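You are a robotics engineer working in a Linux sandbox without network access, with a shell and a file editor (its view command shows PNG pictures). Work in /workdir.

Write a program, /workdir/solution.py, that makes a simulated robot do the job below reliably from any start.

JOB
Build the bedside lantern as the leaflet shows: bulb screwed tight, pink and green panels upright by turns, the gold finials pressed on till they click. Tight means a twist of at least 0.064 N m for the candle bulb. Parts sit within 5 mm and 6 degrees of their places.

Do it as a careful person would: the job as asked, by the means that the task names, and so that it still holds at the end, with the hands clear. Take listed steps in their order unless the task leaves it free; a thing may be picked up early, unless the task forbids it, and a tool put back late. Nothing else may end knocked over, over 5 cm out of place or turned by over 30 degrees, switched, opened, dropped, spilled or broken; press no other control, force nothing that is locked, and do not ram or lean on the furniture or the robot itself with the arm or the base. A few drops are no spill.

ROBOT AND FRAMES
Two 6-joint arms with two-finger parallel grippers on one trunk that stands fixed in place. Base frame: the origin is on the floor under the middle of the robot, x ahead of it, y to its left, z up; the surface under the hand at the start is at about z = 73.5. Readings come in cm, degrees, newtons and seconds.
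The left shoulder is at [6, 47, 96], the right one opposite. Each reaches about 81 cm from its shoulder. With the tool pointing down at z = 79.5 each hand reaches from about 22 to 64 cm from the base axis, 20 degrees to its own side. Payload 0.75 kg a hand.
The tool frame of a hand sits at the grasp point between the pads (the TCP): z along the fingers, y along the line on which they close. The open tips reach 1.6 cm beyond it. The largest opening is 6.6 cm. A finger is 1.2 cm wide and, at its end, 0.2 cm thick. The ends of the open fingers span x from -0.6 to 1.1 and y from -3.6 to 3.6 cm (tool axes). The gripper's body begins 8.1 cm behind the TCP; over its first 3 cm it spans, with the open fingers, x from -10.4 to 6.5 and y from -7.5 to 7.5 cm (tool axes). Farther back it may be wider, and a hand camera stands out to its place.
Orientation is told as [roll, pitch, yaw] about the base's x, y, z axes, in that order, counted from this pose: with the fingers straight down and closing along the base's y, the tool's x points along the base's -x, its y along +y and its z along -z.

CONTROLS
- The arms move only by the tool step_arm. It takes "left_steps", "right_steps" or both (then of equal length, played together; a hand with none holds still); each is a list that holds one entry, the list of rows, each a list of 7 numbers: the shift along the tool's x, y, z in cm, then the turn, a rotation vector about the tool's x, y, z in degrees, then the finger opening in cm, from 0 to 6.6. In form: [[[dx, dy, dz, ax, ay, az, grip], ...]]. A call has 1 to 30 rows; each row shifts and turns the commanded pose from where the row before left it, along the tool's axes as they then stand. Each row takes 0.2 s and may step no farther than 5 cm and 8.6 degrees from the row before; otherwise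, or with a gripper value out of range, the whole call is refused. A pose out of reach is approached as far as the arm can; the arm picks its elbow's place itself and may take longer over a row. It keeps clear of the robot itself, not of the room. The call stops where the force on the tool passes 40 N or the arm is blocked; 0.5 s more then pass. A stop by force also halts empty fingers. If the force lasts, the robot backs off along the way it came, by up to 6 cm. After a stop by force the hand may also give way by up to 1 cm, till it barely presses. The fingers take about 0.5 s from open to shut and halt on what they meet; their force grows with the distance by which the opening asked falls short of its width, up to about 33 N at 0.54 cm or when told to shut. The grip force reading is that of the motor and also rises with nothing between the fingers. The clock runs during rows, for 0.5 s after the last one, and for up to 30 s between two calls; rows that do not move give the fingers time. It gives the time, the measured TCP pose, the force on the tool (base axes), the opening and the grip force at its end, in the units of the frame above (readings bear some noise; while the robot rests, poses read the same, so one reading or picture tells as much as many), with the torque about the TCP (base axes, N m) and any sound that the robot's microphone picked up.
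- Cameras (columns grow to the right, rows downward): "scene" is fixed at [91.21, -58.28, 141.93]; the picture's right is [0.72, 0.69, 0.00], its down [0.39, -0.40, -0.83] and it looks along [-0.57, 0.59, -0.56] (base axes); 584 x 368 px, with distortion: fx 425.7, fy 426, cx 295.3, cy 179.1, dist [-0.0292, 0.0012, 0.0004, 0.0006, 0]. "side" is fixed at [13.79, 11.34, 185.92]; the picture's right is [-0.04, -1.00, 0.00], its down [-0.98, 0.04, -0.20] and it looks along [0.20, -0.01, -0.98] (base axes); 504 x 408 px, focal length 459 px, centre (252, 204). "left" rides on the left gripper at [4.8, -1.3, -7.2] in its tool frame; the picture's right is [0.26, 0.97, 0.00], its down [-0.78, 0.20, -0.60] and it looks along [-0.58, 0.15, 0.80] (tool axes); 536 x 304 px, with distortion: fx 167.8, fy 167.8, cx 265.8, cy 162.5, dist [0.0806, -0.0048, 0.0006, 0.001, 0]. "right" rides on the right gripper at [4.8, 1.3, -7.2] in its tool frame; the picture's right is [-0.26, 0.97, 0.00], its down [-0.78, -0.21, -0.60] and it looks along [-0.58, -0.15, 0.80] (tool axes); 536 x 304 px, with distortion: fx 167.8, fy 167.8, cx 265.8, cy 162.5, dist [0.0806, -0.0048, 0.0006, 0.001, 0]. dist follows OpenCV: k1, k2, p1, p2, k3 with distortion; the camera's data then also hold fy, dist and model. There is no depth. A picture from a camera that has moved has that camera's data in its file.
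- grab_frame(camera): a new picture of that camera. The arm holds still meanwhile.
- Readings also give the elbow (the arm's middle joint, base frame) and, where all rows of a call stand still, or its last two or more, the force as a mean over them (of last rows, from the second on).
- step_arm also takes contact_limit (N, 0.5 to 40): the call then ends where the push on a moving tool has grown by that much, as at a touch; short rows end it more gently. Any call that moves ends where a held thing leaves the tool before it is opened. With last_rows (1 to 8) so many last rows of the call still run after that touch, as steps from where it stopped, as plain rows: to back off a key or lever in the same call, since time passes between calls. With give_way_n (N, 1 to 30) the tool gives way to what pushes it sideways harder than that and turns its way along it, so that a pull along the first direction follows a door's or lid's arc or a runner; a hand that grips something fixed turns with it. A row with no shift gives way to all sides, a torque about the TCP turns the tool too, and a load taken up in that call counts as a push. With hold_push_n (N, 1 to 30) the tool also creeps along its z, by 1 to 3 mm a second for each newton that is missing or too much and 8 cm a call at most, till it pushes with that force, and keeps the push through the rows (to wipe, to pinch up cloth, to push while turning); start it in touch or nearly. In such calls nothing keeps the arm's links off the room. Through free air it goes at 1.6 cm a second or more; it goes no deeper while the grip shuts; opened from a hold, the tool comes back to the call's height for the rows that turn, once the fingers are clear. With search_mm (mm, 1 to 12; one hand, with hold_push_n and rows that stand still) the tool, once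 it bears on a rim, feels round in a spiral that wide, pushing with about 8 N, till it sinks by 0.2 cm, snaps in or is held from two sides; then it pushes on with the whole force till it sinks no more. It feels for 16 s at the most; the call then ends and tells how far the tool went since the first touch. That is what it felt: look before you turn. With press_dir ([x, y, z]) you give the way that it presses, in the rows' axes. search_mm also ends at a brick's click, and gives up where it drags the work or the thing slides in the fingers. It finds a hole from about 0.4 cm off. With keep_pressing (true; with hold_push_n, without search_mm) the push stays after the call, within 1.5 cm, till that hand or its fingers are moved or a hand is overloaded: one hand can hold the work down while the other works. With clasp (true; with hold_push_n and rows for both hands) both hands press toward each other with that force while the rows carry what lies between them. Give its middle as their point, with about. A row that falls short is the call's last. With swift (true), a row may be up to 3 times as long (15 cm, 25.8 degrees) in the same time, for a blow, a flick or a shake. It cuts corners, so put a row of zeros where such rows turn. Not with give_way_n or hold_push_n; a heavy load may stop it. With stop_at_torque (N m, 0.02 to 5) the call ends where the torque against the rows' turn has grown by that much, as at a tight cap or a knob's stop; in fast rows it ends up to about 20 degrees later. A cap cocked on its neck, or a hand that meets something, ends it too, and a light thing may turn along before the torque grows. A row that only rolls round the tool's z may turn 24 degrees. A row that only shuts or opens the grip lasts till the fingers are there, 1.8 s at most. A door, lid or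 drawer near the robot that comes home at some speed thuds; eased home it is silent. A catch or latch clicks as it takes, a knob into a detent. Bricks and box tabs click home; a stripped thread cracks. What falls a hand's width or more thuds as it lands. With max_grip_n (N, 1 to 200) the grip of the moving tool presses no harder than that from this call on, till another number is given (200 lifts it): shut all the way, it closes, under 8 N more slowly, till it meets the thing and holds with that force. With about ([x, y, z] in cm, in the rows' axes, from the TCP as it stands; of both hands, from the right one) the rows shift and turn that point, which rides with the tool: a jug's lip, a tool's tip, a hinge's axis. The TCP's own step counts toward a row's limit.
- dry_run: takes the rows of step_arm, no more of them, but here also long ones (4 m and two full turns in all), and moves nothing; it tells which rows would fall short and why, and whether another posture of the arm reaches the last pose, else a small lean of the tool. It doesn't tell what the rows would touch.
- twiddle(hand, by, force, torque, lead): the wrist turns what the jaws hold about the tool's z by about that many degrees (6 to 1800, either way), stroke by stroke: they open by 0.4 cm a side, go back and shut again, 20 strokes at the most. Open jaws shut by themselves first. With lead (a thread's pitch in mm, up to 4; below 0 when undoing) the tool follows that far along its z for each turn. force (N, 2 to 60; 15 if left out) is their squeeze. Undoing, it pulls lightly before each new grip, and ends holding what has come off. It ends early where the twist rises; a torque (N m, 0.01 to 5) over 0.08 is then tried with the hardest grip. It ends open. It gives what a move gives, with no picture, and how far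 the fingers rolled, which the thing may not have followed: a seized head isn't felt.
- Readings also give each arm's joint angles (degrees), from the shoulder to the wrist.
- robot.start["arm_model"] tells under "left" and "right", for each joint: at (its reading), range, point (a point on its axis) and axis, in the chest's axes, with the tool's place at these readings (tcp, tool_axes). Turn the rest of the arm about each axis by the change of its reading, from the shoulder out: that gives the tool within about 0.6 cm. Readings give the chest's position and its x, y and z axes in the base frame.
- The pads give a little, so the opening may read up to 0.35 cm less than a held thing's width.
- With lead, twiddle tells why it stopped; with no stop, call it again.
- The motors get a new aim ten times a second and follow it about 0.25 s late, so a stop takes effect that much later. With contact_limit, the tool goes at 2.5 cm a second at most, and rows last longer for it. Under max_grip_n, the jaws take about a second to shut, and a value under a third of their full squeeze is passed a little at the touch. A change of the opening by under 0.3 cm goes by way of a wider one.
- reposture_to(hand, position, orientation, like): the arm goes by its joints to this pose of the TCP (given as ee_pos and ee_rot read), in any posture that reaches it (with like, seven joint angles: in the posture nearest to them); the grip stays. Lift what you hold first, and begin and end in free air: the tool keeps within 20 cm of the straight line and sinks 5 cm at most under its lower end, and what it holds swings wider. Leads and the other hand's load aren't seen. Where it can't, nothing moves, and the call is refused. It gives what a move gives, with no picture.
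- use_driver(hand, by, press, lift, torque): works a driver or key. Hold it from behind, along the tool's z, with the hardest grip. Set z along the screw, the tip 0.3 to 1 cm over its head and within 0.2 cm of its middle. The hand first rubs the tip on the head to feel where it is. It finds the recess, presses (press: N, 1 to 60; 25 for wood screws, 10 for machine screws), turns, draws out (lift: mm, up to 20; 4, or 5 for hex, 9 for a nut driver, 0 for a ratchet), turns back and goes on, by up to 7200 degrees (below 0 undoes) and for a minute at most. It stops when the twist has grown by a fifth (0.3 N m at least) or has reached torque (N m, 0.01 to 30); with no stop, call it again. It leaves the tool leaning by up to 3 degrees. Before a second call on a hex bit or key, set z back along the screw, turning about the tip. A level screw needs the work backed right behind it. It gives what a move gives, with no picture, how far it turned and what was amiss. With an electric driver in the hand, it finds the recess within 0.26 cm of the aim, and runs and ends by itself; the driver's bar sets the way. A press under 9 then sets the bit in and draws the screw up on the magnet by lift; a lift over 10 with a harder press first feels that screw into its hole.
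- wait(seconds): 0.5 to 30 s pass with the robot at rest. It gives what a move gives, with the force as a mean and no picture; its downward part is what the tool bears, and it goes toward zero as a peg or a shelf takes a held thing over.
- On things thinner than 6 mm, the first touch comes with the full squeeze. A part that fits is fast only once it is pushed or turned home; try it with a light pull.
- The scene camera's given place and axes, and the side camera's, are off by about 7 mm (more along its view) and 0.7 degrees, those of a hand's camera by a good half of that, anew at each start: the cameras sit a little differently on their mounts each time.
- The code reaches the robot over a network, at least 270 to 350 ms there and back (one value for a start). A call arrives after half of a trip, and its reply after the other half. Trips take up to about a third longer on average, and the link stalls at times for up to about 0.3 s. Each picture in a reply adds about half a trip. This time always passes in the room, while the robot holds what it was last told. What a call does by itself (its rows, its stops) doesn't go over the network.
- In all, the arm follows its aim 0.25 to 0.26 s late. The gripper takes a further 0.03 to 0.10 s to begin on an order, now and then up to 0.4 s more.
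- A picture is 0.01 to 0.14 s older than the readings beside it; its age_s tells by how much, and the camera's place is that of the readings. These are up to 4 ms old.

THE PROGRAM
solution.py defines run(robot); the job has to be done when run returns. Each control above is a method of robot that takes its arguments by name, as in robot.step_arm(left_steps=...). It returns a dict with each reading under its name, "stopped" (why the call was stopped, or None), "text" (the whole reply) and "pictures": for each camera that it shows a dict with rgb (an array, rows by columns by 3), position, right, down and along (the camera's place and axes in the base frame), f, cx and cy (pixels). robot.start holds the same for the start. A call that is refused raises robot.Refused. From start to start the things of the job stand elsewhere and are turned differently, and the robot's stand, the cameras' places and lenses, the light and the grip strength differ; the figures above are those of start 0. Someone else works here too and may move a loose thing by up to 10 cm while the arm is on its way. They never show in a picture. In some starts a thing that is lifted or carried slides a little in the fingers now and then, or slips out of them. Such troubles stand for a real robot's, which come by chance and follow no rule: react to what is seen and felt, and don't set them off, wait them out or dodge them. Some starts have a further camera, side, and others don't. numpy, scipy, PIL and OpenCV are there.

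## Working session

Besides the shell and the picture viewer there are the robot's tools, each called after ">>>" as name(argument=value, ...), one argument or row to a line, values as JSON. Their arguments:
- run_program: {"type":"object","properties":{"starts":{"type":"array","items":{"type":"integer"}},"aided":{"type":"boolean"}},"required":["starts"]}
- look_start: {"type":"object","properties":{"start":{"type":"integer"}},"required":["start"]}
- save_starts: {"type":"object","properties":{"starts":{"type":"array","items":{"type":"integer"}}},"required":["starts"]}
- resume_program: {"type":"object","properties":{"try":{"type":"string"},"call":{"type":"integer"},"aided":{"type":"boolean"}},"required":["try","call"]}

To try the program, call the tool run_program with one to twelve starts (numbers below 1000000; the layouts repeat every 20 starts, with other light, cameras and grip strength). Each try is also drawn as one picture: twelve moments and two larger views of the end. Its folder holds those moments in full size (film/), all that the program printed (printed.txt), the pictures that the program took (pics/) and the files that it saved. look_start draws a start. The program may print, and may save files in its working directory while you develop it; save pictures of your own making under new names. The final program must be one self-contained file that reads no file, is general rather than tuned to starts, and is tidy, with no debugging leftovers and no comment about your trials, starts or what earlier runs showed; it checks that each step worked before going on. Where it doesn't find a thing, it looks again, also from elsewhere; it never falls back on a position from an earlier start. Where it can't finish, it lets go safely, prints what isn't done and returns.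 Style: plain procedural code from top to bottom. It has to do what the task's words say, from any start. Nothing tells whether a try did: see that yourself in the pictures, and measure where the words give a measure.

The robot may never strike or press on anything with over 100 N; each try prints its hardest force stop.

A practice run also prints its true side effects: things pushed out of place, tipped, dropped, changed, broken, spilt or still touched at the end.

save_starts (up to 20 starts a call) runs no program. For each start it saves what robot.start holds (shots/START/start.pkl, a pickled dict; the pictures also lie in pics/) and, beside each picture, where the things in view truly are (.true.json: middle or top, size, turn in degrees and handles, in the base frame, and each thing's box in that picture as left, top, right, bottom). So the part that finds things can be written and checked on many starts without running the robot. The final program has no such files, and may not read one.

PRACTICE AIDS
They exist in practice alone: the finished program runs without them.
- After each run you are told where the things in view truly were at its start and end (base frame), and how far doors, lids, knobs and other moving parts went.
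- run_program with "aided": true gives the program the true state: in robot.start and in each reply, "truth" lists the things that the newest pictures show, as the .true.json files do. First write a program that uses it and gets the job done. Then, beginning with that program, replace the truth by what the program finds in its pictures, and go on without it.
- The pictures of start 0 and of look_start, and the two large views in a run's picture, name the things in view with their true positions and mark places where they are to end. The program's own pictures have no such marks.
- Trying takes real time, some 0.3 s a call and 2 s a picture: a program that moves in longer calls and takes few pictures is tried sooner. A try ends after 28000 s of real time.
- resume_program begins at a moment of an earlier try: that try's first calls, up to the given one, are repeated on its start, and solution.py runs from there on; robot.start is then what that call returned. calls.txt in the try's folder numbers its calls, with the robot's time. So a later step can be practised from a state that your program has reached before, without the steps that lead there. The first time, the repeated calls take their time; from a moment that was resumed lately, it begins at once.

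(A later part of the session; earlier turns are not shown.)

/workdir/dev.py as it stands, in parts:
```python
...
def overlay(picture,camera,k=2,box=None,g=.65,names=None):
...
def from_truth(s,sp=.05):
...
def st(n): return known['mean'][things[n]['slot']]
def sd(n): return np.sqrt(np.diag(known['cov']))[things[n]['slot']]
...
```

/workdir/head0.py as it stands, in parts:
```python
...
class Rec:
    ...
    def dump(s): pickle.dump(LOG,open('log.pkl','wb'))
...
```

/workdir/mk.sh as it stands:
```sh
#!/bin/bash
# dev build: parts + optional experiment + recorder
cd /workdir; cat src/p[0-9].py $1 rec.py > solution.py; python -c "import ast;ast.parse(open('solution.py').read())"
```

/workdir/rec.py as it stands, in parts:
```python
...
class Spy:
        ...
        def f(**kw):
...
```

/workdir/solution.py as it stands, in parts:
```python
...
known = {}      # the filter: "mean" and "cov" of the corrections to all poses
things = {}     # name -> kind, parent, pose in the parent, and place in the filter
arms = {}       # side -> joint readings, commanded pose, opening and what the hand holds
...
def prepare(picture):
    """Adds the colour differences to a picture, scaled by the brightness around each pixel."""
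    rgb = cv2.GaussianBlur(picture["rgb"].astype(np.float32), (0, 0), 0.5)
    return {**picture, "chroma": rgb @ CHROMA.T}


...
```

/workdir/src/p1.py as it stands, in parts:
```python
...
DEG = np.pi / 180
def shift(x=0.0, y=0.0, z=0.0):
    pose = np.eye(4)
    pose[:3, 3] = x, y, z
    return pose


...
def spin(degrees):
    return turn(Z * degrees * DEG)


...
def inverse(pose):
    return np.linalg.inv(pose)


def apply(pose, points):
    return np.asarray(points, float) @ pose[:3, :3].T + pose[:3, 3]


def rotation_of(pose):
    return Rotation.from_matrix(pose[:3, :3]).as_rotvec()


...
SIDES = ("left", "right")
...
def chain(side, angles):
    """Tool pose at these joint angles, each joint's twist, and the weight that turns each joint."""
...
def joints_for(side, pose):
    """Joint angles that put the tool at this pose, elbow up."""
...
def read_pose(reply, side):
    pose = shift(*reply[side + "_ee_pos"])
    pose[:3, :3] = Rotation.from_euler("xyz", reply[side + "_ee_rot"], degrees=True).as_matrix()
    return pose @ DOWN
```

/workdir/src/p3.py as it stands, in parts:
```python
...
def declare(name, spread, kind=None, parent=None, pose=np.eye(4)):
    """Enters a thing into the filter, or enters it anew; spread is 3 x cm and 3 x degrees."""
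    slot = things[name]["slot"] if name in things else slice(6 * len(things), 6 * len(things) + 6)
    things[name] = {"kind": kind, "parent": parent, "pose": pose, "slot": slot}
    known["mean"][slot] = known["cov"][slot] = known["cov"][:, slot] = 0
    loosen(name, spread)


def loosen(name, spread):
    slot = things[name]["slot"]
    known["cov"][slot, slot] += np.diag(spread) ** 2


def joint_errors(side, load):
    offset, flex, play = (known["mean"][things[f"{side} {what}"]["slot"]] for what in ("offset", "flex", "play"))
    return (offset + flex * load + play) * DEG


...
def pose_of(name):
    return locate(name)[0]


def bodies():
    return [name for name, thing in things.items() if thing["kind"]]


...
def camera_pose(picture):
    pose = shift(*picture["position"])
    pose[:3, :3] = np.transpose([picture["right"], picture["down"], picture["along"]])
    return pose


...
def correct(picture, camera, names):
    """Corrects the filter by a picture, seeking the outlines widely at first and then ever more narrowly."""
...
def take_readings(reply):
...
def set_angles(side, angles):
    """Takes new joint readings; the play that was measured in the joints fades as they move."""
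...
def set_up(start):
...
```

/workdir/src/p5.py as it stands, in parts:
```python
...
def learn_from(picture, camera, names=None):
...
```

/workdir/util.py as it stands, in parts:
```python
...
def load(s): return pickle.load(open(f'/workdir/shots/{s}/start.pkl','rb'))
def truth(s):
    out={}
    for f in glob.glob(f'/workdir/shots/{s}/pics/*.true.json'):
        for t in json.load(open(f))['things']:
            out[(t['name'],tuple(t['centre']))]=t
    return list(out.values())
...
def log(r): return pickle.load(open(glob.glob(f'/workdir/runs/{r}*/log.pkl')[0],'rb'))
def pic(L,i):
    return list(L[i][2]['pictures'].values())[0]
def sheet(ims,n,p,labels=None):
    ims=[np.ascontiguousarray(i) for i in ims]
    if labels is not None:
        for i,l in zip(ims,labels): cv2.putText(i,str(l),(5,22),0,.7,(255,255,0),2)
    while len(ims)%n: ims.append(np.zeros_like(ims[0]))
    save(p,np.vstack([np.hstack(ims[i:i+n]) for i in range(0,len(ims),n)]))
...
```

```bash
cd /workdir
cat >> dev.py <<'E'
def unstrip(o):
    if 'pictures' in o:
        for p in o['pictures'].values():
            if p['rgb'].ndim<3: p['rgb']=cv2.imdecode(p['rgb'],cv2.IMREAD_COLOR)
    return o
def folder(r,s=None): return sorted(glob.glob(f'/workdir/runs/{r:03d}_start{s}' if s is not None else f'/workdir/runs/{r:03d}_*'))[0]
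def rlog(r,s=None):
    L=pickle.load(open(folder(r,s)+'/log.pkl','rb')); unstrip(L[0]['out']); return L
def rpic(L,i): return prepare(list(unstrip(L[i]['out'])['pictures'].values())[0])
def jump(L,i):
    cam,S=list(L[i]['snaps'].items())[0]
    things.clear(); things.update(S['things']); arms.update(S['arms']); known['mean']=S['mean'].copy(); known['cov']=np.diag(S['sd']**2)
    return cam,rpic(L,i)
def shots(L): return [i for i,l in enumerate(L) if l['name']=='grab_frame']
E
head -30 runs/005_start9/notes.txt | cut -c1-220; tail -1 runs/005_start9/notes.txt; cat > t.py <<'E'
from dev import *
L=rlog(5,9); ims=[]
ids=shots(L); ids=ids[:6]+[ids[6]]+ids[32:38]
for i in ids:
    cam,p=jump(L,i); ims.append(cv2.resize(overlay(p,cam+' camera',1,None,.8),(536,304)))
sheet(ims,4,'v/a.png',ids)
E
python t.py
```

```text
[8 14s] left {'left finger-': (np.float64(16.0), np.float64(1.0)), 'left finger+': (np.float64(16.0), np.float64(1.0)), 'mat': (np.float64(57.155137560705654), np.float64(1.0))}
[10 16s] left {'left finger-': (np.float64(16.0), np.float64(0.9375)), 'left finger+': (np.float64(15.25), np.float64(1.0)), 'mat': (np.float64(144.97310749939444), np.float64(0.9616968374632409))}
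[12 20s] left {'left finger-': (np.float64(14.5), np.float64(1.0)), 'left finger+': (np.float64(15.25), np.float64(1.0)), 'mat': (np.float64(111.68261770757657), np.float64(0.9678444460469444))}
[14 23s] left {'left finger-': (np.float64(15.25), np.float64(1.0)), 'left finger+': (np.float64(16.0), np.float64(1.0)), 'mat': (np.float64(107.81600986672785), np.float64(0.9314996474500657))}
[16 25s] left [-0.25 -0.07 -0.44  0.1   0.44 -0.07] [ 1.  1.  1. -1. -1. -1.] [-0.09 -0.09 -0.29]
[18 27s] left [-0.03 -0.07 -0.05  0.15  0.01  0.4 ] [-1. -1.  1.  1. -1. -1.] [ 0.    0.01 -0.06]
[20 28s] left [ 0.01 -0.02 -0.12 -0.02 -0.09  0.05] [ 1. -1.  1.  1. -1.  1.] [-0.03  0.07 -0.06]
[22 30s] left [ 0.13  0.12  0.23 -0.07 -0.1   0.11] [ 1.  1. -1.  1.  1.  1.] [0.09 0.01 0.21]
[24 32s] left [ 0.12  0.19 -0.26  0.03  0.15 -0.08] [ 1.  1. -1. -1.  1.  1.] [0.1  0.09 0.06]
[26 34s] left [-0.06 -0.18  0.35  0.29 -0.43 -0.25] [-1.  1. -1.  1.  1. -1.] [0.01 0.06 0.03]
[28 36s] left [ 0.17  0.63 -1.3  -0.15  0.62 -0.08] [-1. -1.  1.  1. -1.  1.] [ 0.03  0.22 -0.09]
[30 37s] left [-0.08  0.65 -1.24  0.16  0.4   0.11] [ 1.  1. -1. -1.  1.  1.] [-0.12  0.17 -0.01]
[32 39s] left [-0.01  0.19 -0.41 -0.01  0.24 -0.04] [-1.  1. -1. -1.  1.  1.] [-0.04  0.02 -0.02]
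[34 40s] left [ 0.01  0.43 -0.68 -0.17  0.41 -0.24] [-1. -1. -1. -1.  1. -1.] [-0.07  0.02  0.05]
[36 42s] left [-0.03 -0.06  0.58  0.08 -0.32  0.04] [ 1. -1.  1. -1. -1.  1.] [ 0.03 -0.04  0.25]
[38 43s] left [-0.13  0.03 -0.14  0.12 -0.11 -0.03] [-1. -1.  1.  1. -1. -1.] [-0.1   0.03 -0.03]
[40 46s] left [-0.16  0.07 -0.19  0.12 -0.11 -0.19] [ 1. -1.  1.  1. -1.  1.] [-0.16  0.04 -0.  ]
[42 47s] left [ 0.1   0.26 -0.8  -0.14  0.32 -0.01] [-1. -1.  1.  1. -1.  1.] [-0.04  0.18 -0.18]
[44 49s] left [ 0.01  0.07  0.11  0.12 -0.45  0.29] [-1.  1. -1. -1.  1. -1.] [-0.01  0.13  0.11]
[46 50s] left [ 0.06  1.08 -1.77 -0.08  0.95  0.23] [-1.  1. -1. -1.  1. -1.] [-0.11  0.19  0.09]
[48 52s] left [ 0.01  0.02 -1.88 -0.09  0.94  0.09] [ 1.  1.  1.  1. -1. -1.] [-0.15  0.24 -0.93]
[50 54s] left [-0.05  0.36  0.43 -0.05 -0.18 -0.14] [-1. -1. -1.  1.  1.  1.] [-0.01 -0.08  0.55]
[52 56s] left [-0.21 -0.91  1.11  0.1  -0.26 -0.33] [-1.  1. -1.  1. -1. -1.] [-0.02 -0.29 -0.31]
[54 57s] left [-0.09 -0.81  2.01 -0.   -1.09 -0.21] [-1. -1.  1.  1. -1. -1.] [ 0.05 -0.24  0.26]
[56 59s] left [ 0.03 -0.1   0.38  0.02 -0.73  0.17] [-1.  1. -1.  1.  1. -1.] [-0.06  0.13  0.09]
[58 61s] left [ 0.14  0.72 -1.36 -0.13  1.08 -0.02] [ 1. -1.  1. -1. -1.  1.] [ 0.08  0.16 -0.04]
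[60 62s] left [ 0.06  0.68 -1.06 -0.03  0.28  0.06] [ 1. -1.  1. -1.  1.  1.] [-0.12  0.28  0.07]
[62 64s] left [-0.06  0.62 -1.55  0.1   0.36 -0.04] [ 1.  1. -1.  1.  1.  1.] [-0.22  0.41 -0.24]
[64 66s] left [ 0.08  0.52 -0.88  0.04  0.18 -0.13] [-1.  1. -1.  1.  1.  1.] [-0.05  0.23  0.03]
[66 67s] left [-0.02  0.46 -0.84  0.02 -0.03  0.19] [ 1.  1. -1. -1.  1. -1.] [-0.14  0.22  0.03]
[130 138s] cpu 3.00
```

View /workdir/v/a.png

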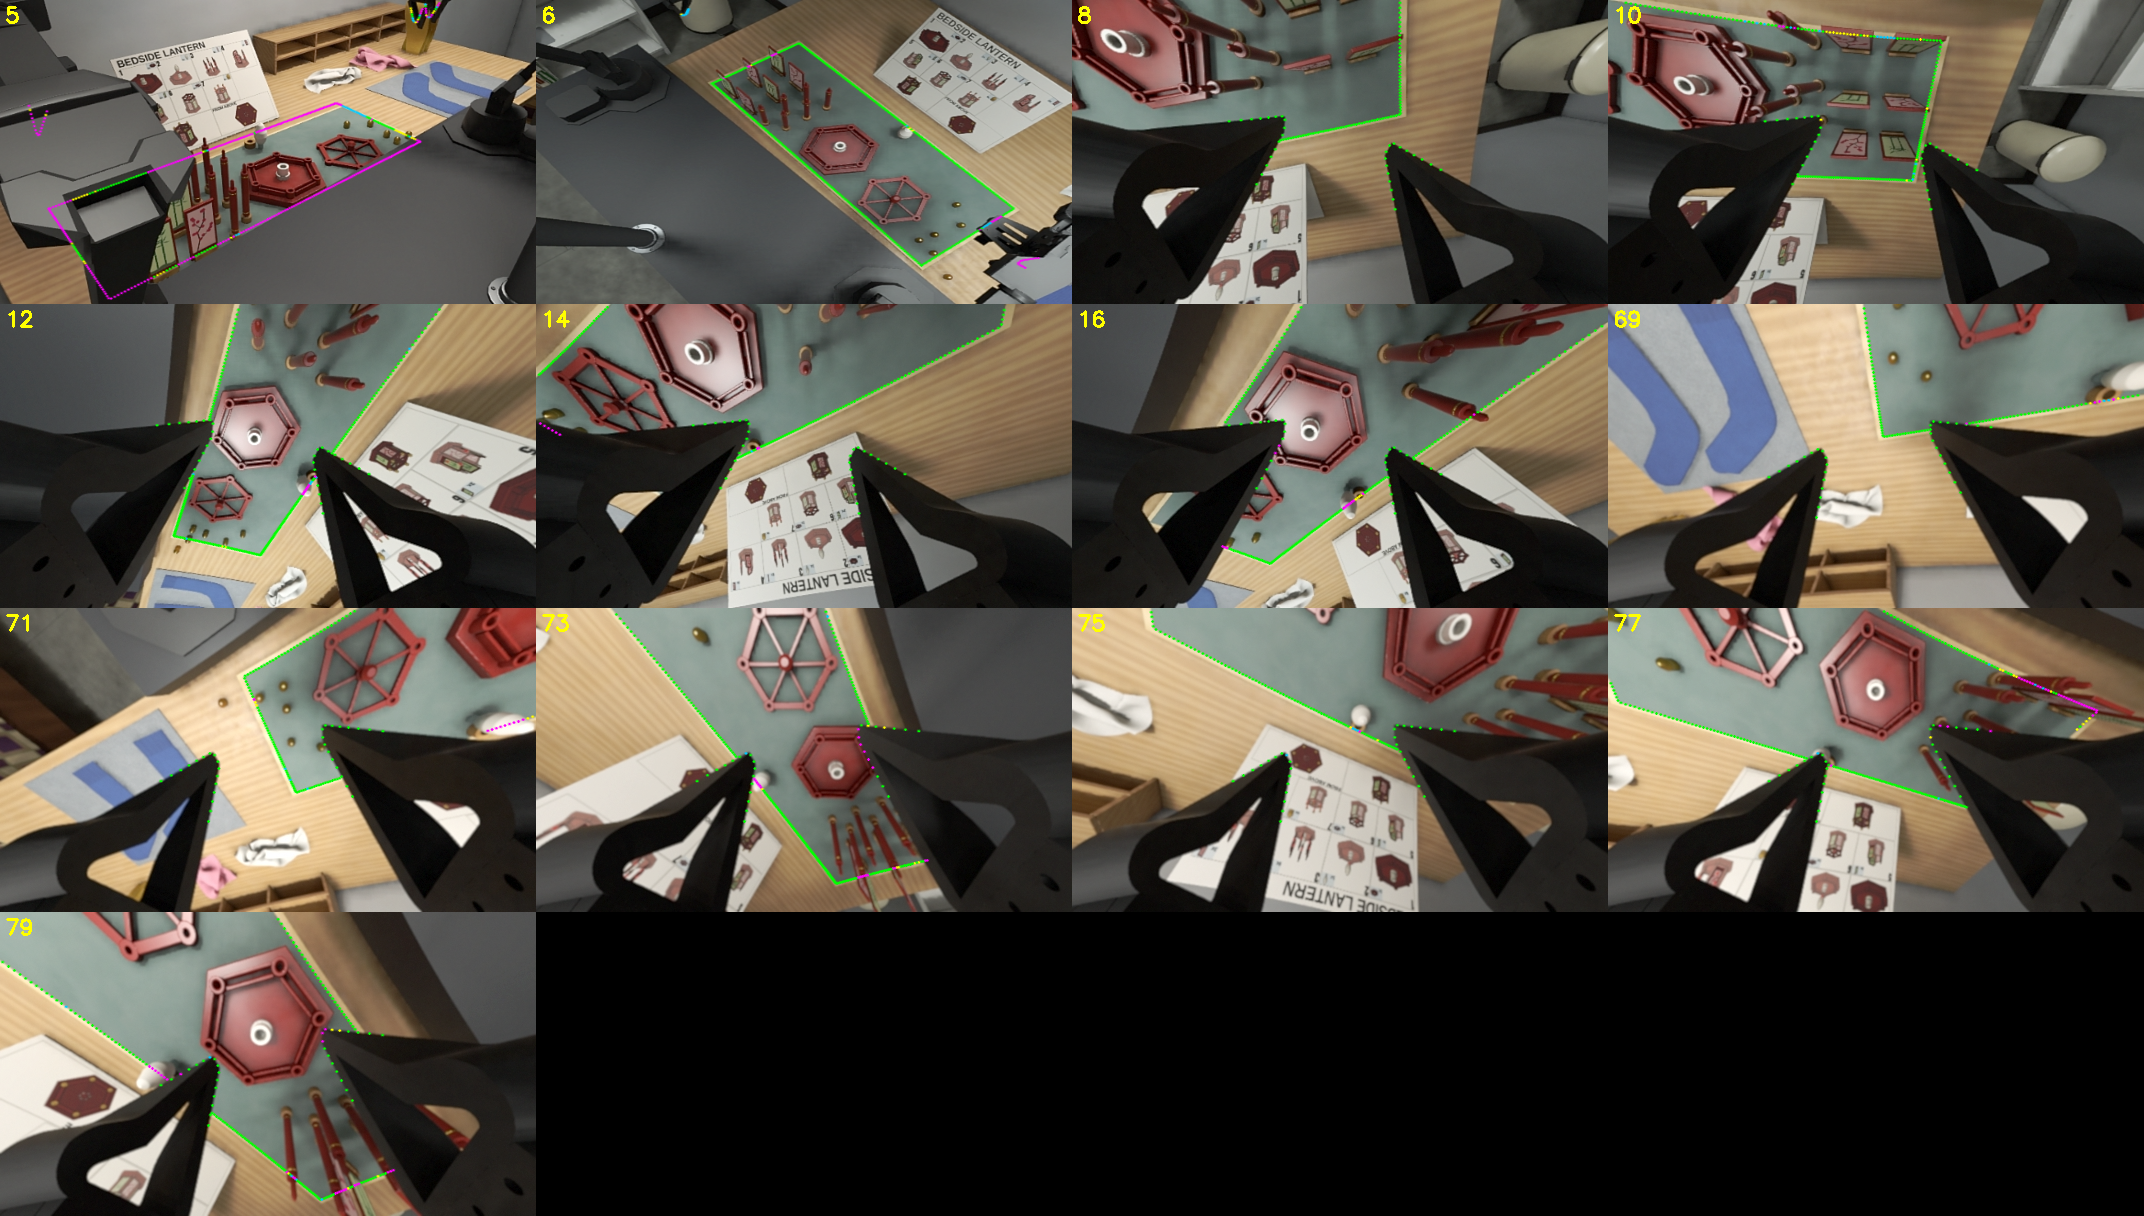

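```bash
cd /workdir && cat > t3.py <<'E'
from dev import *
D=[]
for s in (0,7,8,9,10,16):
    L=rlog(5,s); set_up(L[0]['out']); from_truth(s,.04)
    S=L[shots(L)[-1]]['snaps']['right']; T=truth(s); posts=np.array([t['centre'] for t in T if 'post' in t['name']]); yaw=[t['yaw'] for t in T if 'post' in t['name']][0]+90
    declare('mat',[.3,.3,0,0,0,.5],'mat',None,shift(*posts.mean(0)[:2],74.4)@spin(yaw)@shift(5.3,-17.5))
    for side in SIDES: st(side+' play')
    for ps in range(2):
      for i in shots(L):
        cam=L[i]['kw']['camera']
        if cam not in SIDES: continue
        take_readings(L[i-1]['out']); p=rpic(L,i); qr=arms[cam]['angles'].copy(); learn_from(p,cam)
        A=L[i]['arms'][cam]; q=arms[cam]['angles']
        if ps: D.append(dict(s=s,i=i,side=cam,q=q,qr=qr,qc=joints_for(cam,A['command']),way=A['way'],load=chain(cam,q)[2],play=st(cam+' play').copy(),err=joint_errors(cam,chain(cam,q)[2])/DEG,sd=sd(cam+' play'),F=L[i-1]['out'][cam+'_contact_force']))
    for side in SIDES: print(s,side,st(side+' offset'),st(side+' flex')[1:3],st(side+' camera'))
    print(st('mat'))
pickle.dump(D,open('D.pkl','wb'))
E
python t3.py; cat > t4.py <<'E'
from dev import *
import matplotlib; matplotlib.use('Agg'); import matplotlib.pyplot as plt
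D=pickle.load(open('D.pkl','rb')); g=lambda k:np.array([d[k] for d in D])
q,qc,way,load,play,qr=g('q')/DEG,g('qc')/DEG,g('way'),g('load'),g('play'),g('qr')/DEG; e=q-qc
print('creep',(q-qr).std(0))
fig,ax=plt.subplots(3,6,figsize=(20,10))
for k in range(6):
    ax[0,k].scatter(load[:,k] if k not in(0,5) else q[:,2],e[:,k],c=way[:,k],s=6,cmap='coolwarm'); ax[1,k].scatter(qc[:,2],e[:,k],c=way[:,k],s=6,cmap='coolwarm'); ax[2,k].scatter(e[:,k],play[:,k],c=g('s'),s=6,cmap='tab10')
plt.tight_layout(); plt.savefig('v/a.png',dpi=90)
E
python t4.py
```

```text
0 left [-1.15 -0.37  0.98  2.48 -0.49 -2.53] [-0.34  0.16] [ 0.52 -0.28 -0.51 -0.41  0.01 -0.3 ]
0 right [ 1.36 -0.52  0.83 -2.54 -1.96 -2.88] [0.22 0.07] [ 0.68 -0.2   0.3  -0.38 -0.31  0.2 ]
[0.02 0.07 0.   0.   0.   0.2 ]
7 left [ 0.43 -0.22  0.14 -1.36  0.05  1.75] [0.07 0.01] [-0.36  0.16 -0.1   0.02  0.3  -0.23]
7 right [ 0.88  0.6  -0.24 -2.45  0.36  1.61] [-0.26 -0.04] [ 0.38 -0.38 -0.64 -0.12 -0.69 -0.02]
[0.09 0.09 0.   0.   0.   0.39]
8 left [ 0.14  0.05 -0.01 -0.59  0.27  0.29] [0.03 0.01] [ 0.16 -0.15  0.05 -0.51  0.45 -0.38]
8 right [-0.63 -0.85  1.52  2.31 -0.83 -2.71] [-0.01  0.22] [ 0.22  0.16 -0.29 -0.36  0.27  0.47]
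[-0.08  0.05  0.    0.    0.   -0.07]
9 left [-0.08 -0.87  0.89  1.15 -0.96 -0.8 ] [0.3  0.08] [-0.05 -0.03 -0.46 -0.63 -0.1  -0.24]
9 right [ 0.59 -0.35  0.32 -1.11 -0.25  0.52] [0.3  0.04] [ 0.03 -0.02 -0.26 -0.34 -0.57 -0.01]
[-0.07  0.06  0.    0.    0.   -0.2 ]
10 left [-0.36  0.26 -0.32  0.55  0.91 -1.46] [-0.07 -0.05] [-0.38 -0.32  0.73  0.28  0.18 -0.13]
10 right [-0.03 -0.48  0.91  0.12  0.19 -1.66] [0.15 0.24] [-0.2   0.27 -0.88 -0.21 -0.13  0.17]
[-0.05  0.05  0.    0.    0.   -0.02]
16 left [-0.44 -0.13 -1.12 -0.28  2.4  -1.77] [ 0.01 -0.11] [ 0.45  0.29 -0.39 -0.14 -0.74  0.32]
16 right [ 0.42 -1.46  2.43  0.79 -3.13  2.26] [0.12 0.28] [ 0.25  0.17 -1.2  -0.54 -0.21  0.27]
[0.13 0.1  0.   0.   0.   0.56]Traceback (most recent call last):
  File "/workdir/t4.py", line 2, in <module>
    import matplotlib; matplotlib.use('Agg'); import matplotlib.pyplot as plt
    ^^^^^^^^^^^^^^^^^
ModuleNotFoundError: No module named 'matplotlib'
```

View /workdir/v/a.png

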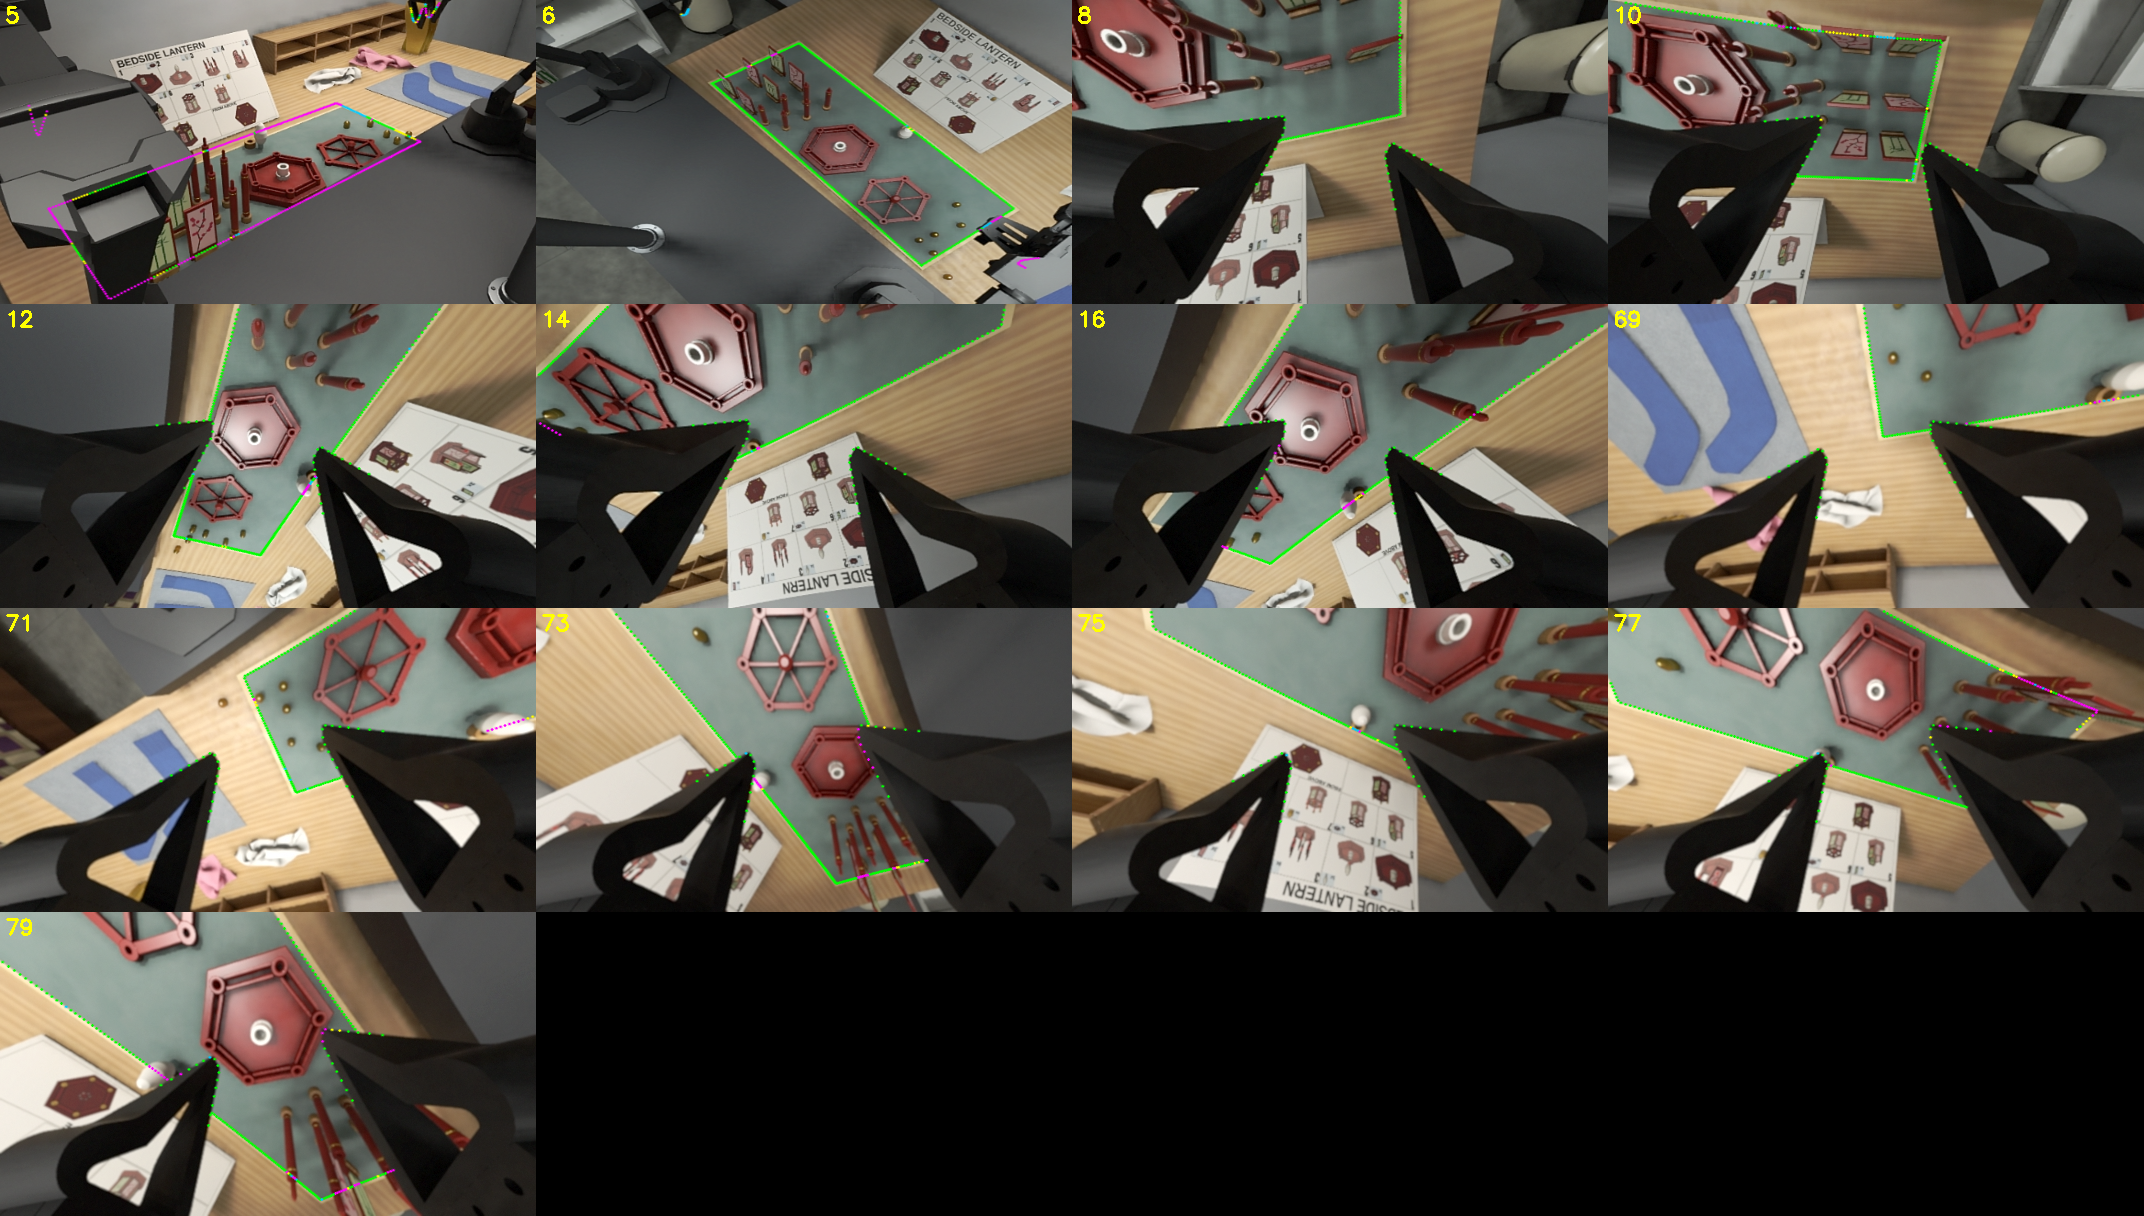

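```bash
cd /workdir && cat >> dev.py <<'E'
def scat(x,y,c=None,title='',size=(300,260)):
    im=np.full((size[1],size[0],3),255,np.uint8); x=np.array(x,float);y=np.array(y,float); c=np.zeros(len(x),int) if c is None else np.unique(c,return_inverse=True)[1]
    cols=[(0,0,255),(255,0,0),(0,160,0),(200,150,0),(180,0,180),(0,180,180),(0,0,0),(120,120,120)]
    x0,x1,y0,y1=x.min(),x.max()+1e-9,y.min(),y.max()+1e-9; f=lambda a,b:(int(10+(a-x0)/(x1-x0)*(size[0]-20)),int(size[1]-18-(b-y0)/(y1-y0)*(size[1]-40)))
    cv2.line(im,f(x0,0),f(x1,0),(200,200,200))
    for a,b,k in zip(x,y,c): cv2.circle(im,f(a,b),1,cols[k%8],-1)
    cv2.putText(im,'%s y %.2f..%.2f'%(title,y0,y1),(2,13),0,.45,(0,0,0)); cv2.putText(im,'x %.2f..%.2f'%(x0,x1),(2,size[1]-3),0,.45,(0,0,0)); im[:,-1]=0; im[-1]=0
    return im
E
cat > t4.py <<'E'
from dev import *
D=pickle.load(open('D.pkl','rb')); g=lambda k:np.array([d[k] for d in D])
q,qc,way,load,play,qr=g('q')/DEG,g('qc')/DEG,g('way'),g('load'),g('play'),g('qr')/DEG; e=q-qc
print('creep',(q-qr).std(0))
sheet([scat(load[:,k] if k not in(0,5) else q[:,k],e[:,k],way[:,k],'e%d/load'%k) for k in range(6)]+[scat(qc[:,2],e[:,k],way[:,k],'e%d/elbow'%k) for k in range(6)]+[scat(e[:,k],play[:,k],g('s'),'play%d/e'%k) for k in range(6)],6,'v/a.png')
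E
python t4.py
```

```text
creep [0.06 0.23 0.4  0.08 0.24 0.08]
```

View /workdir/v/a.png

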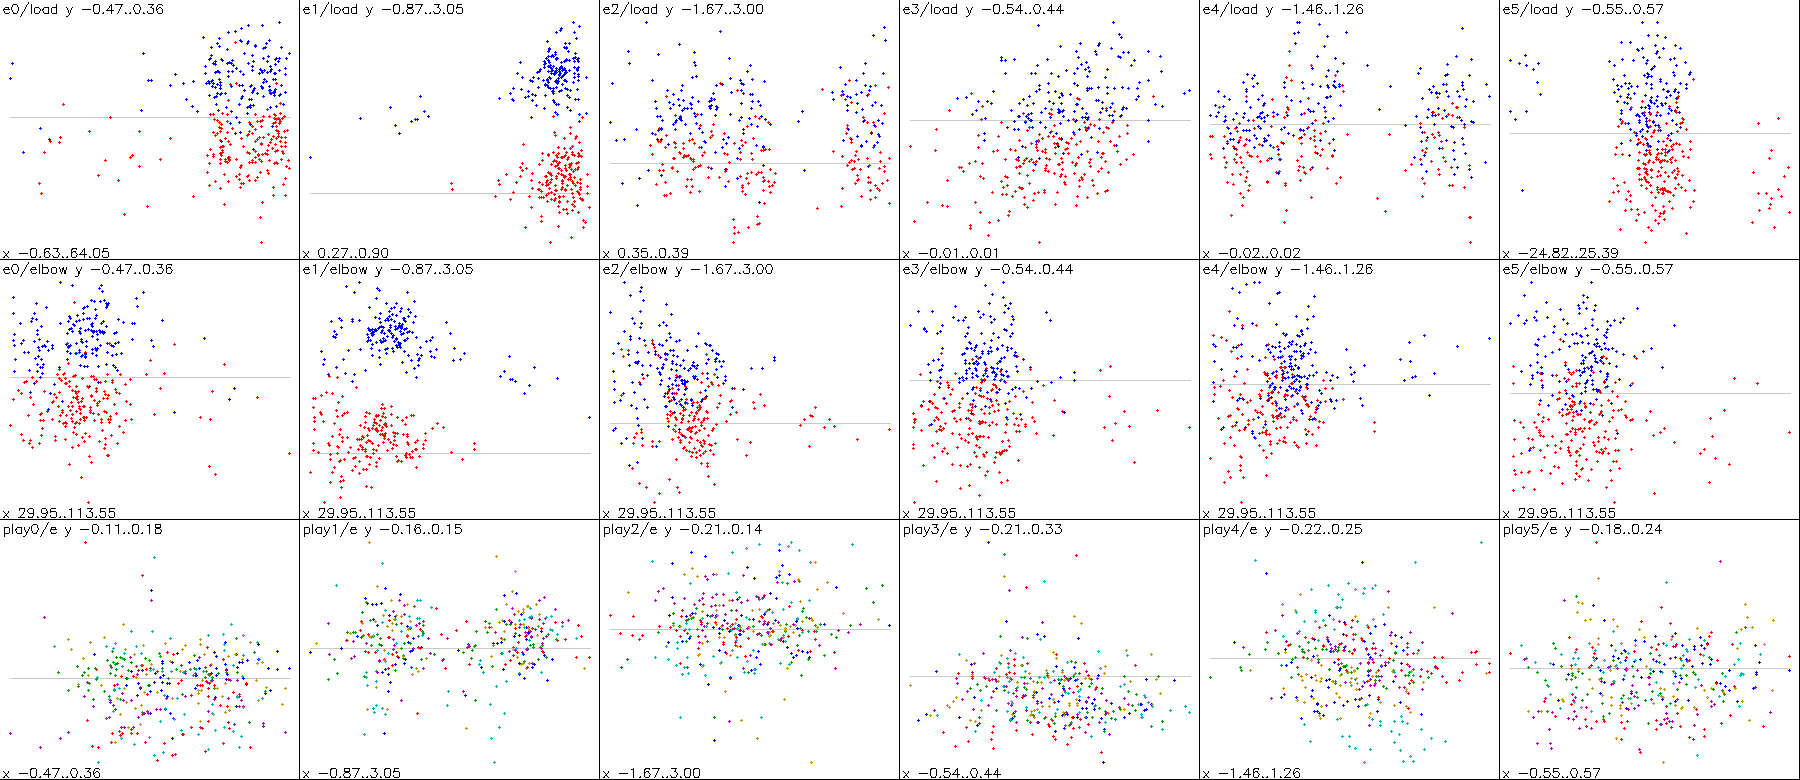

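```bash
cd /workdir && cat > t.py <<'E'
from dev import *
np.set_printoptions(precision=3)
def dif(A,B): d=inverse(A)@B; return np.r_[d[:3,3],rotation_of(d)/DEG]
for s in (0,9,16):
  L=rlog(5,s); set_up(L[0]['out'])
  for side in SIDES:
    M=things[side+' camera']['pose']; R=[]
    for i in shots(L)[:-1]:
        if L[i]['kw']['camera']!=side: continue
        o=L[i-1]['out']; A=read_pose(o,side); B=camera_pose(L[i]['out']['pictures'][side])@inverse(M); C=chain(side,np.delete(o[side+'_joint angles'],2)*DEG)[0]
        R.append([dif(A,B),dif(A,C),dif(B,C)])
    R=np.array(R); print(s,side,'read-pic',R[:,0].std(0),'read-fk',R[:,1].std(0),'pic-fk',R[:,2].std(0)); print('     mean',R[:,0].mean(0),R[:,1].mean(0))
for i in range(66,76):
    o=L[i]['out']
    if 'time' in o: print(o['left_ee_pos'],o['left_ee_rot'],o['left_joint angles'],o['left_contact_force'])
E
python t.py
```

```text
0 left read-pic [0.022 0.035 0.03  0.056 0.074 0.059] read-fk [0.019 0.029 0.032 0.042 0.055 0.044] pic-fk [0.021 0.044 0.036 0.058 0.087 0.065]
     mean [-0.028 -0.079  0.011  0.058 -0.056 -0.022] [0.008 0.001 0.023 0.003 0.046 0.046]
0 right read-pic [0.031 0.033 0.03  0.073 0.065 0.043] read-fk [0.015 0.034 0.031 0.041 0.053 0.044] pic-fk [0.036 0.041 0.044 0.073 0.087 0.042]
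     mean [ 0.044  0.059 -0.019  0.013 -0.104  0.056] [ 0.006  0.008  0.019  0.01   0.029 -0.046]
9 left read-pic [0.025 0.028 0.024 0.03  0.032 0.046] read-fk [0.014 0.023 0.036 0.038 0.051 0.056] pic-fk [0.019 0.04  0.04  0.028 0.053 0.057]
     mean [ 0.069 -0.012  0.008 -0.015  0.069  0.003] [ 0.004 -0.002  0.024  0.014  0.03   0.035]
9 right read-pic [0.023 0.029 0.03  0.061 0.057 0.068] read-fk [0.015 0.02  0.035 0.043 0.052 0.033] pic-fk [0.025 0.034 0.047 0.066 0.069 0.074]
     mean [-0.045  0.036  0.028  0.083  0.056 -0.043] [ 0.009  0.001  0.029 -0.009  0.046 -0.061]
16 left read-pic [0.036 0.024 0.025 0.053 0.062 0.047] read-fk [0.017 0.028 0.025 0.03  0.064 0.054] pic-fk [0.04  0.038 0.036 0.044 0.078 0.063]
     mean [ 0.059  0.012  0.014 -0.05  -0.043  0.01 ] [0.004 0.002 0.024 0.011 0.047 0.052]
16 right read-pic [0.027 0.023 0.019 0.039 0.032 0.037] read-fk [0.019 0.034 0.038 0.044 0.058 0.06 ] pic-fk [0.026 0.035 0.037 0.041 0.053 0.048]
     mean [-0.045  0.07  -0.012 -0.055  0.015 -0.004] [ 0.01   0.01   0.024  0.013  0.05  -0.057]
[28.89, 45.01, 109.62] [0.4, -1.9, -1.5] [5.5, -25.3, 0.0, 107.8, -0.5, 95.7, 3.8] [4.9, -0.9, 3.7]
[28.88, 45.05, 109.58] [0.4, -1.9, -1.5] [5.3, -25.3, 0.0, 107.9, -0.5, 95.6, 3.7] [3.9, -0.9, 3.5]
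[28.85, 45.04, 109.56] [0.4, -1.9, -1.5] [5.3, -25.3, 0.0, 108.0, -0.5, 95.6, 3.7] [3.5, -0.7, 1.8]
[28.83, 45.05, 109.55] [0.4, -1.9, -1.5] [5.3, -25.4, 0.0, 108.0, -0.5, 95.5, 3.7] [2.6, -0.8, 1.0]
[28.82, 45.05, 109.54] [0.4, -1.9, -1.5] [5.3, -25.4, 0.0, 108.1, -0.5, 95.5, 3.7] [2.9, -0.5, 0.8]
```

```bash
cd /workdir && cat > t.py <<'E'
from dev import *
np.set_printoptions(precision=3)
def v(d): return np.r_[d[:3,3],rotation_of(d)/DEG]
L=log('004_start2'); d=L[0][2]
M=inverse(read_pose(d,'left'))@camera_pose(d['pictures']['left'])
for i in range(56,75):
    if L[i][0]=='grab_frame': o=L[i-1][2]; print(i,o['left_ee_pos'],o['left_ee_rot'],pic(L,i)['position'],v(inverse(read_pose(o,'left'))@camera_pose(pic(L,i))@inverse(M)))
for i in range(1,16): o=L[i][2]; print(L[i][0],o['time'],o['left_ee_pos'],o['left_ee_rot'],o['right_ee_pos'],o['right_ee_rot'])
E
python t.py
```

```text
59 [35.45, 5.51, 94.12] [1.6, 2.1, 0.3] [ 30.81   3.97 101.49] [ 0.012 -0.049  0.004  0.052 -0.049 -0.048]
61 [35.45, 5.5, 94.14] [1.5, 2.1, 0.3] [ 30.8    3.97 101.51] [ 0.019 -0.042  0.003 -0.034 -0.066 -0.04 ]
63 [35.46, 5.49, 94.19] [1.5, 2.0, 0.3] [ 30.8    3.96 101.54] [ 0.027 -0.045  0.023 -0.016  0.017 -0.031]
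65 [35.46, 5.48, 94.2] [1.5, 2.0, 0.3] [ 30.8    3.97 101.55] [ 0.024 -0.029  0.022 -0.002  0.004 -0.018]
67 [35.46, 5.49, 94.21] [1.5, 2.0, 0.3] [ 30.8    3.98 101.55] [ 0.023 -0.029  0.032 -0.002 -0.002 -0.015]
69 [35.45, 5.49, 94.21] [1.5, 2.0, 0.3] [ 30.8    3.98 101.55] [ 0.012 -0.03   0.031  0.002 -0.011 -0.014]
71 [35.45, 5.49, 94.21] [1.5, 2.0, 0.3] [ 30.79   3.98 101.56] [ 0.022 -0.03   0.021  0.005 -0.012 -0.014]
73 [35.45, 5.49, 94.22] [1.5, 2.0, 0.3] [ 30.79   3.98 101.57] [ 0.02  -0.031  0.02   0.013 -0.026 -0.007]
step_arm 3.1 [33.0, 25.64, 108.22] [0.5, 0.7, 0.0] [25.03, -34.99, 100.03] [0.5, -0.3, -0.2]
reposture_to 4.9 [35.75, 6.35, 95.21] [1.0, 0.9, -0.2] [24.96, -35.04, 99.97] [0.5, -0.2, -0.2]
wait 8.7 [35.81, 6.3, 95.23] [0.9, 0.7, -0.1] [24.9, -35.08, 99.93] [0.7, -0.1, -0.3]
step_arm 9.7 [35.82, 6.29, 95.24] [0.9, 0.7, -0.1] [24.89, -35.09, 99.92] [0.7, -0.1, -0.3]
step_arm 10.8 [35.84, 6.26, 95.2] [0.9, 0.7, 0.0] [24.88, -35.1, 99.92] [0.7, -0.1, -0.3]
step_arm 11.8 [35.85, 6.17, 95.11] [0.9, 0.8, 0.0] [24.88, -35.1, 99.92] [0.7, -0.1, -0.3]
step_arm 12.9 [35.71, 6.04, 95.05] [1.1, 1.1, 0.1] [24.87, -35.1, 99.91] [0.7, -0.1, -0.3]
step_arm 14.0 [35.65, 5.86, 94.92] [1.2, 1.2, 0.1] [24.86, -35.11, 99.91] [0.7, -0.1, -0.3]
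step_arm 15.0 [35.51, 5.74, 94.88] [1.1, 1.3, 0.1] [24.86, -35.11, 99.91] [0.7, -0.1, -0.3]
step_arm 16.0 [35.38, 5.65, 94.77] [1.1, 1.8, 0.2] [24.85, -35.11, 99.91] [0.7, -0.1, -0.3]
step_arm 17.1 [35.32, 5.6, 94.64] [1.2, 1.8, 0.2] [24.85, -35.11, 99.91] [0.7, -0.1, -0.3]
step_arm 18.1 [35.35, 5.45, 94.53] [1.5, 2.2, 0.8] [24.84, -35.13, 99.9] [0.7, -0.1, -0.3]
wait 23.0 [35.33, 5.4, 94.54] [1.4, 2.2, 0.7] [24.83, -35.14, 99.9] [0.7, -0.1, -0.3]
step_arm 24.1 [35.39, 5.29, 94.46] [1.1, 2.0, 0.5] [24.82, -35.14, 99.91] [0.7, -0.1, -0.3]
step_arm 25.2 [35.37, 5.31, 94.45] [1.2, 2.0, 0.5] [24.82, -35.14, 99.91] [0.7, -0.1, -0.3]
```

```bash
cd /workdir && cat > t.py <<'E'
import dev
from dev import *
np.set_printoptions(precision=3)
for mode in ('pic','reply','mean'):
  R=[]
  for s in (0,7,9,16):
    L=rlog(5,s); set_up(L[0]['out']); from_truth(s,.04)
    T=truth(s); posts=np.array([t['centre'] for t in T if 'post' in t['name']]); yaw=[t['yaw'] for t in T if 'post' in t['name']][0]+90
    declare('mat',[.3,.3,0,0,0,.5],'mat',None,shift(*posts.mean(0)[:2],74.4)@spin(yaw)@shift(5.3,-17.5))
    n={'left':0,'right':0}
    for i in shots(L):
        cam=L[i]['kw']['camera']
        if cam not in SIDES: continue
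        take_readings(L[i-1]['out']); p=rpic(L,i)
        q=joints_for(cam, camera_pose(p) @ inverse(things[cam + " camera"]["pose"]))
        if mode=='pic': set_angles(cam,q)
        if mode=='mean': set_angles(cam,(q+arms[cam]['angles'])/2)
        loosen(cam+' play',[.1]*6); st(cam+' play')[:]=0
        A=pose_of(cam); correct(p,cam+' camera',[b for b in bodies() if 'finger' not in b or cam in b]); d=inverse(A)@pose_of(cam); n[cam]+=1
        if n[cam]>9: R.append(np.r_[d[:3,3],rotation_of(d)/DEG,apply(d,[0,0,15])[:2]])
  print(mode,np.std(R,0),np.std(np.diff(R,axis=0),0)/1.41)
E
python t.py
```

```text
pic [0.022 0.037 0.026 0.045 0.046 0.028 0.032 0.044] [0.016 0.019 0.019 0.024 0.033 0.023 0.023 0.022]
reply [0.034 0.042 0.03  0.068 0.074 0.058 0.052 0.054] [0.023 0.029 0.025 0.052 0.058 0.052 0.037 0.037]
mean [0.031 0.037 0.024 0.053 0.061 0.044 0.045 0.046] [0.018 0.021 0.017 0.033 0.039 0.035 0.027 0.025]
```

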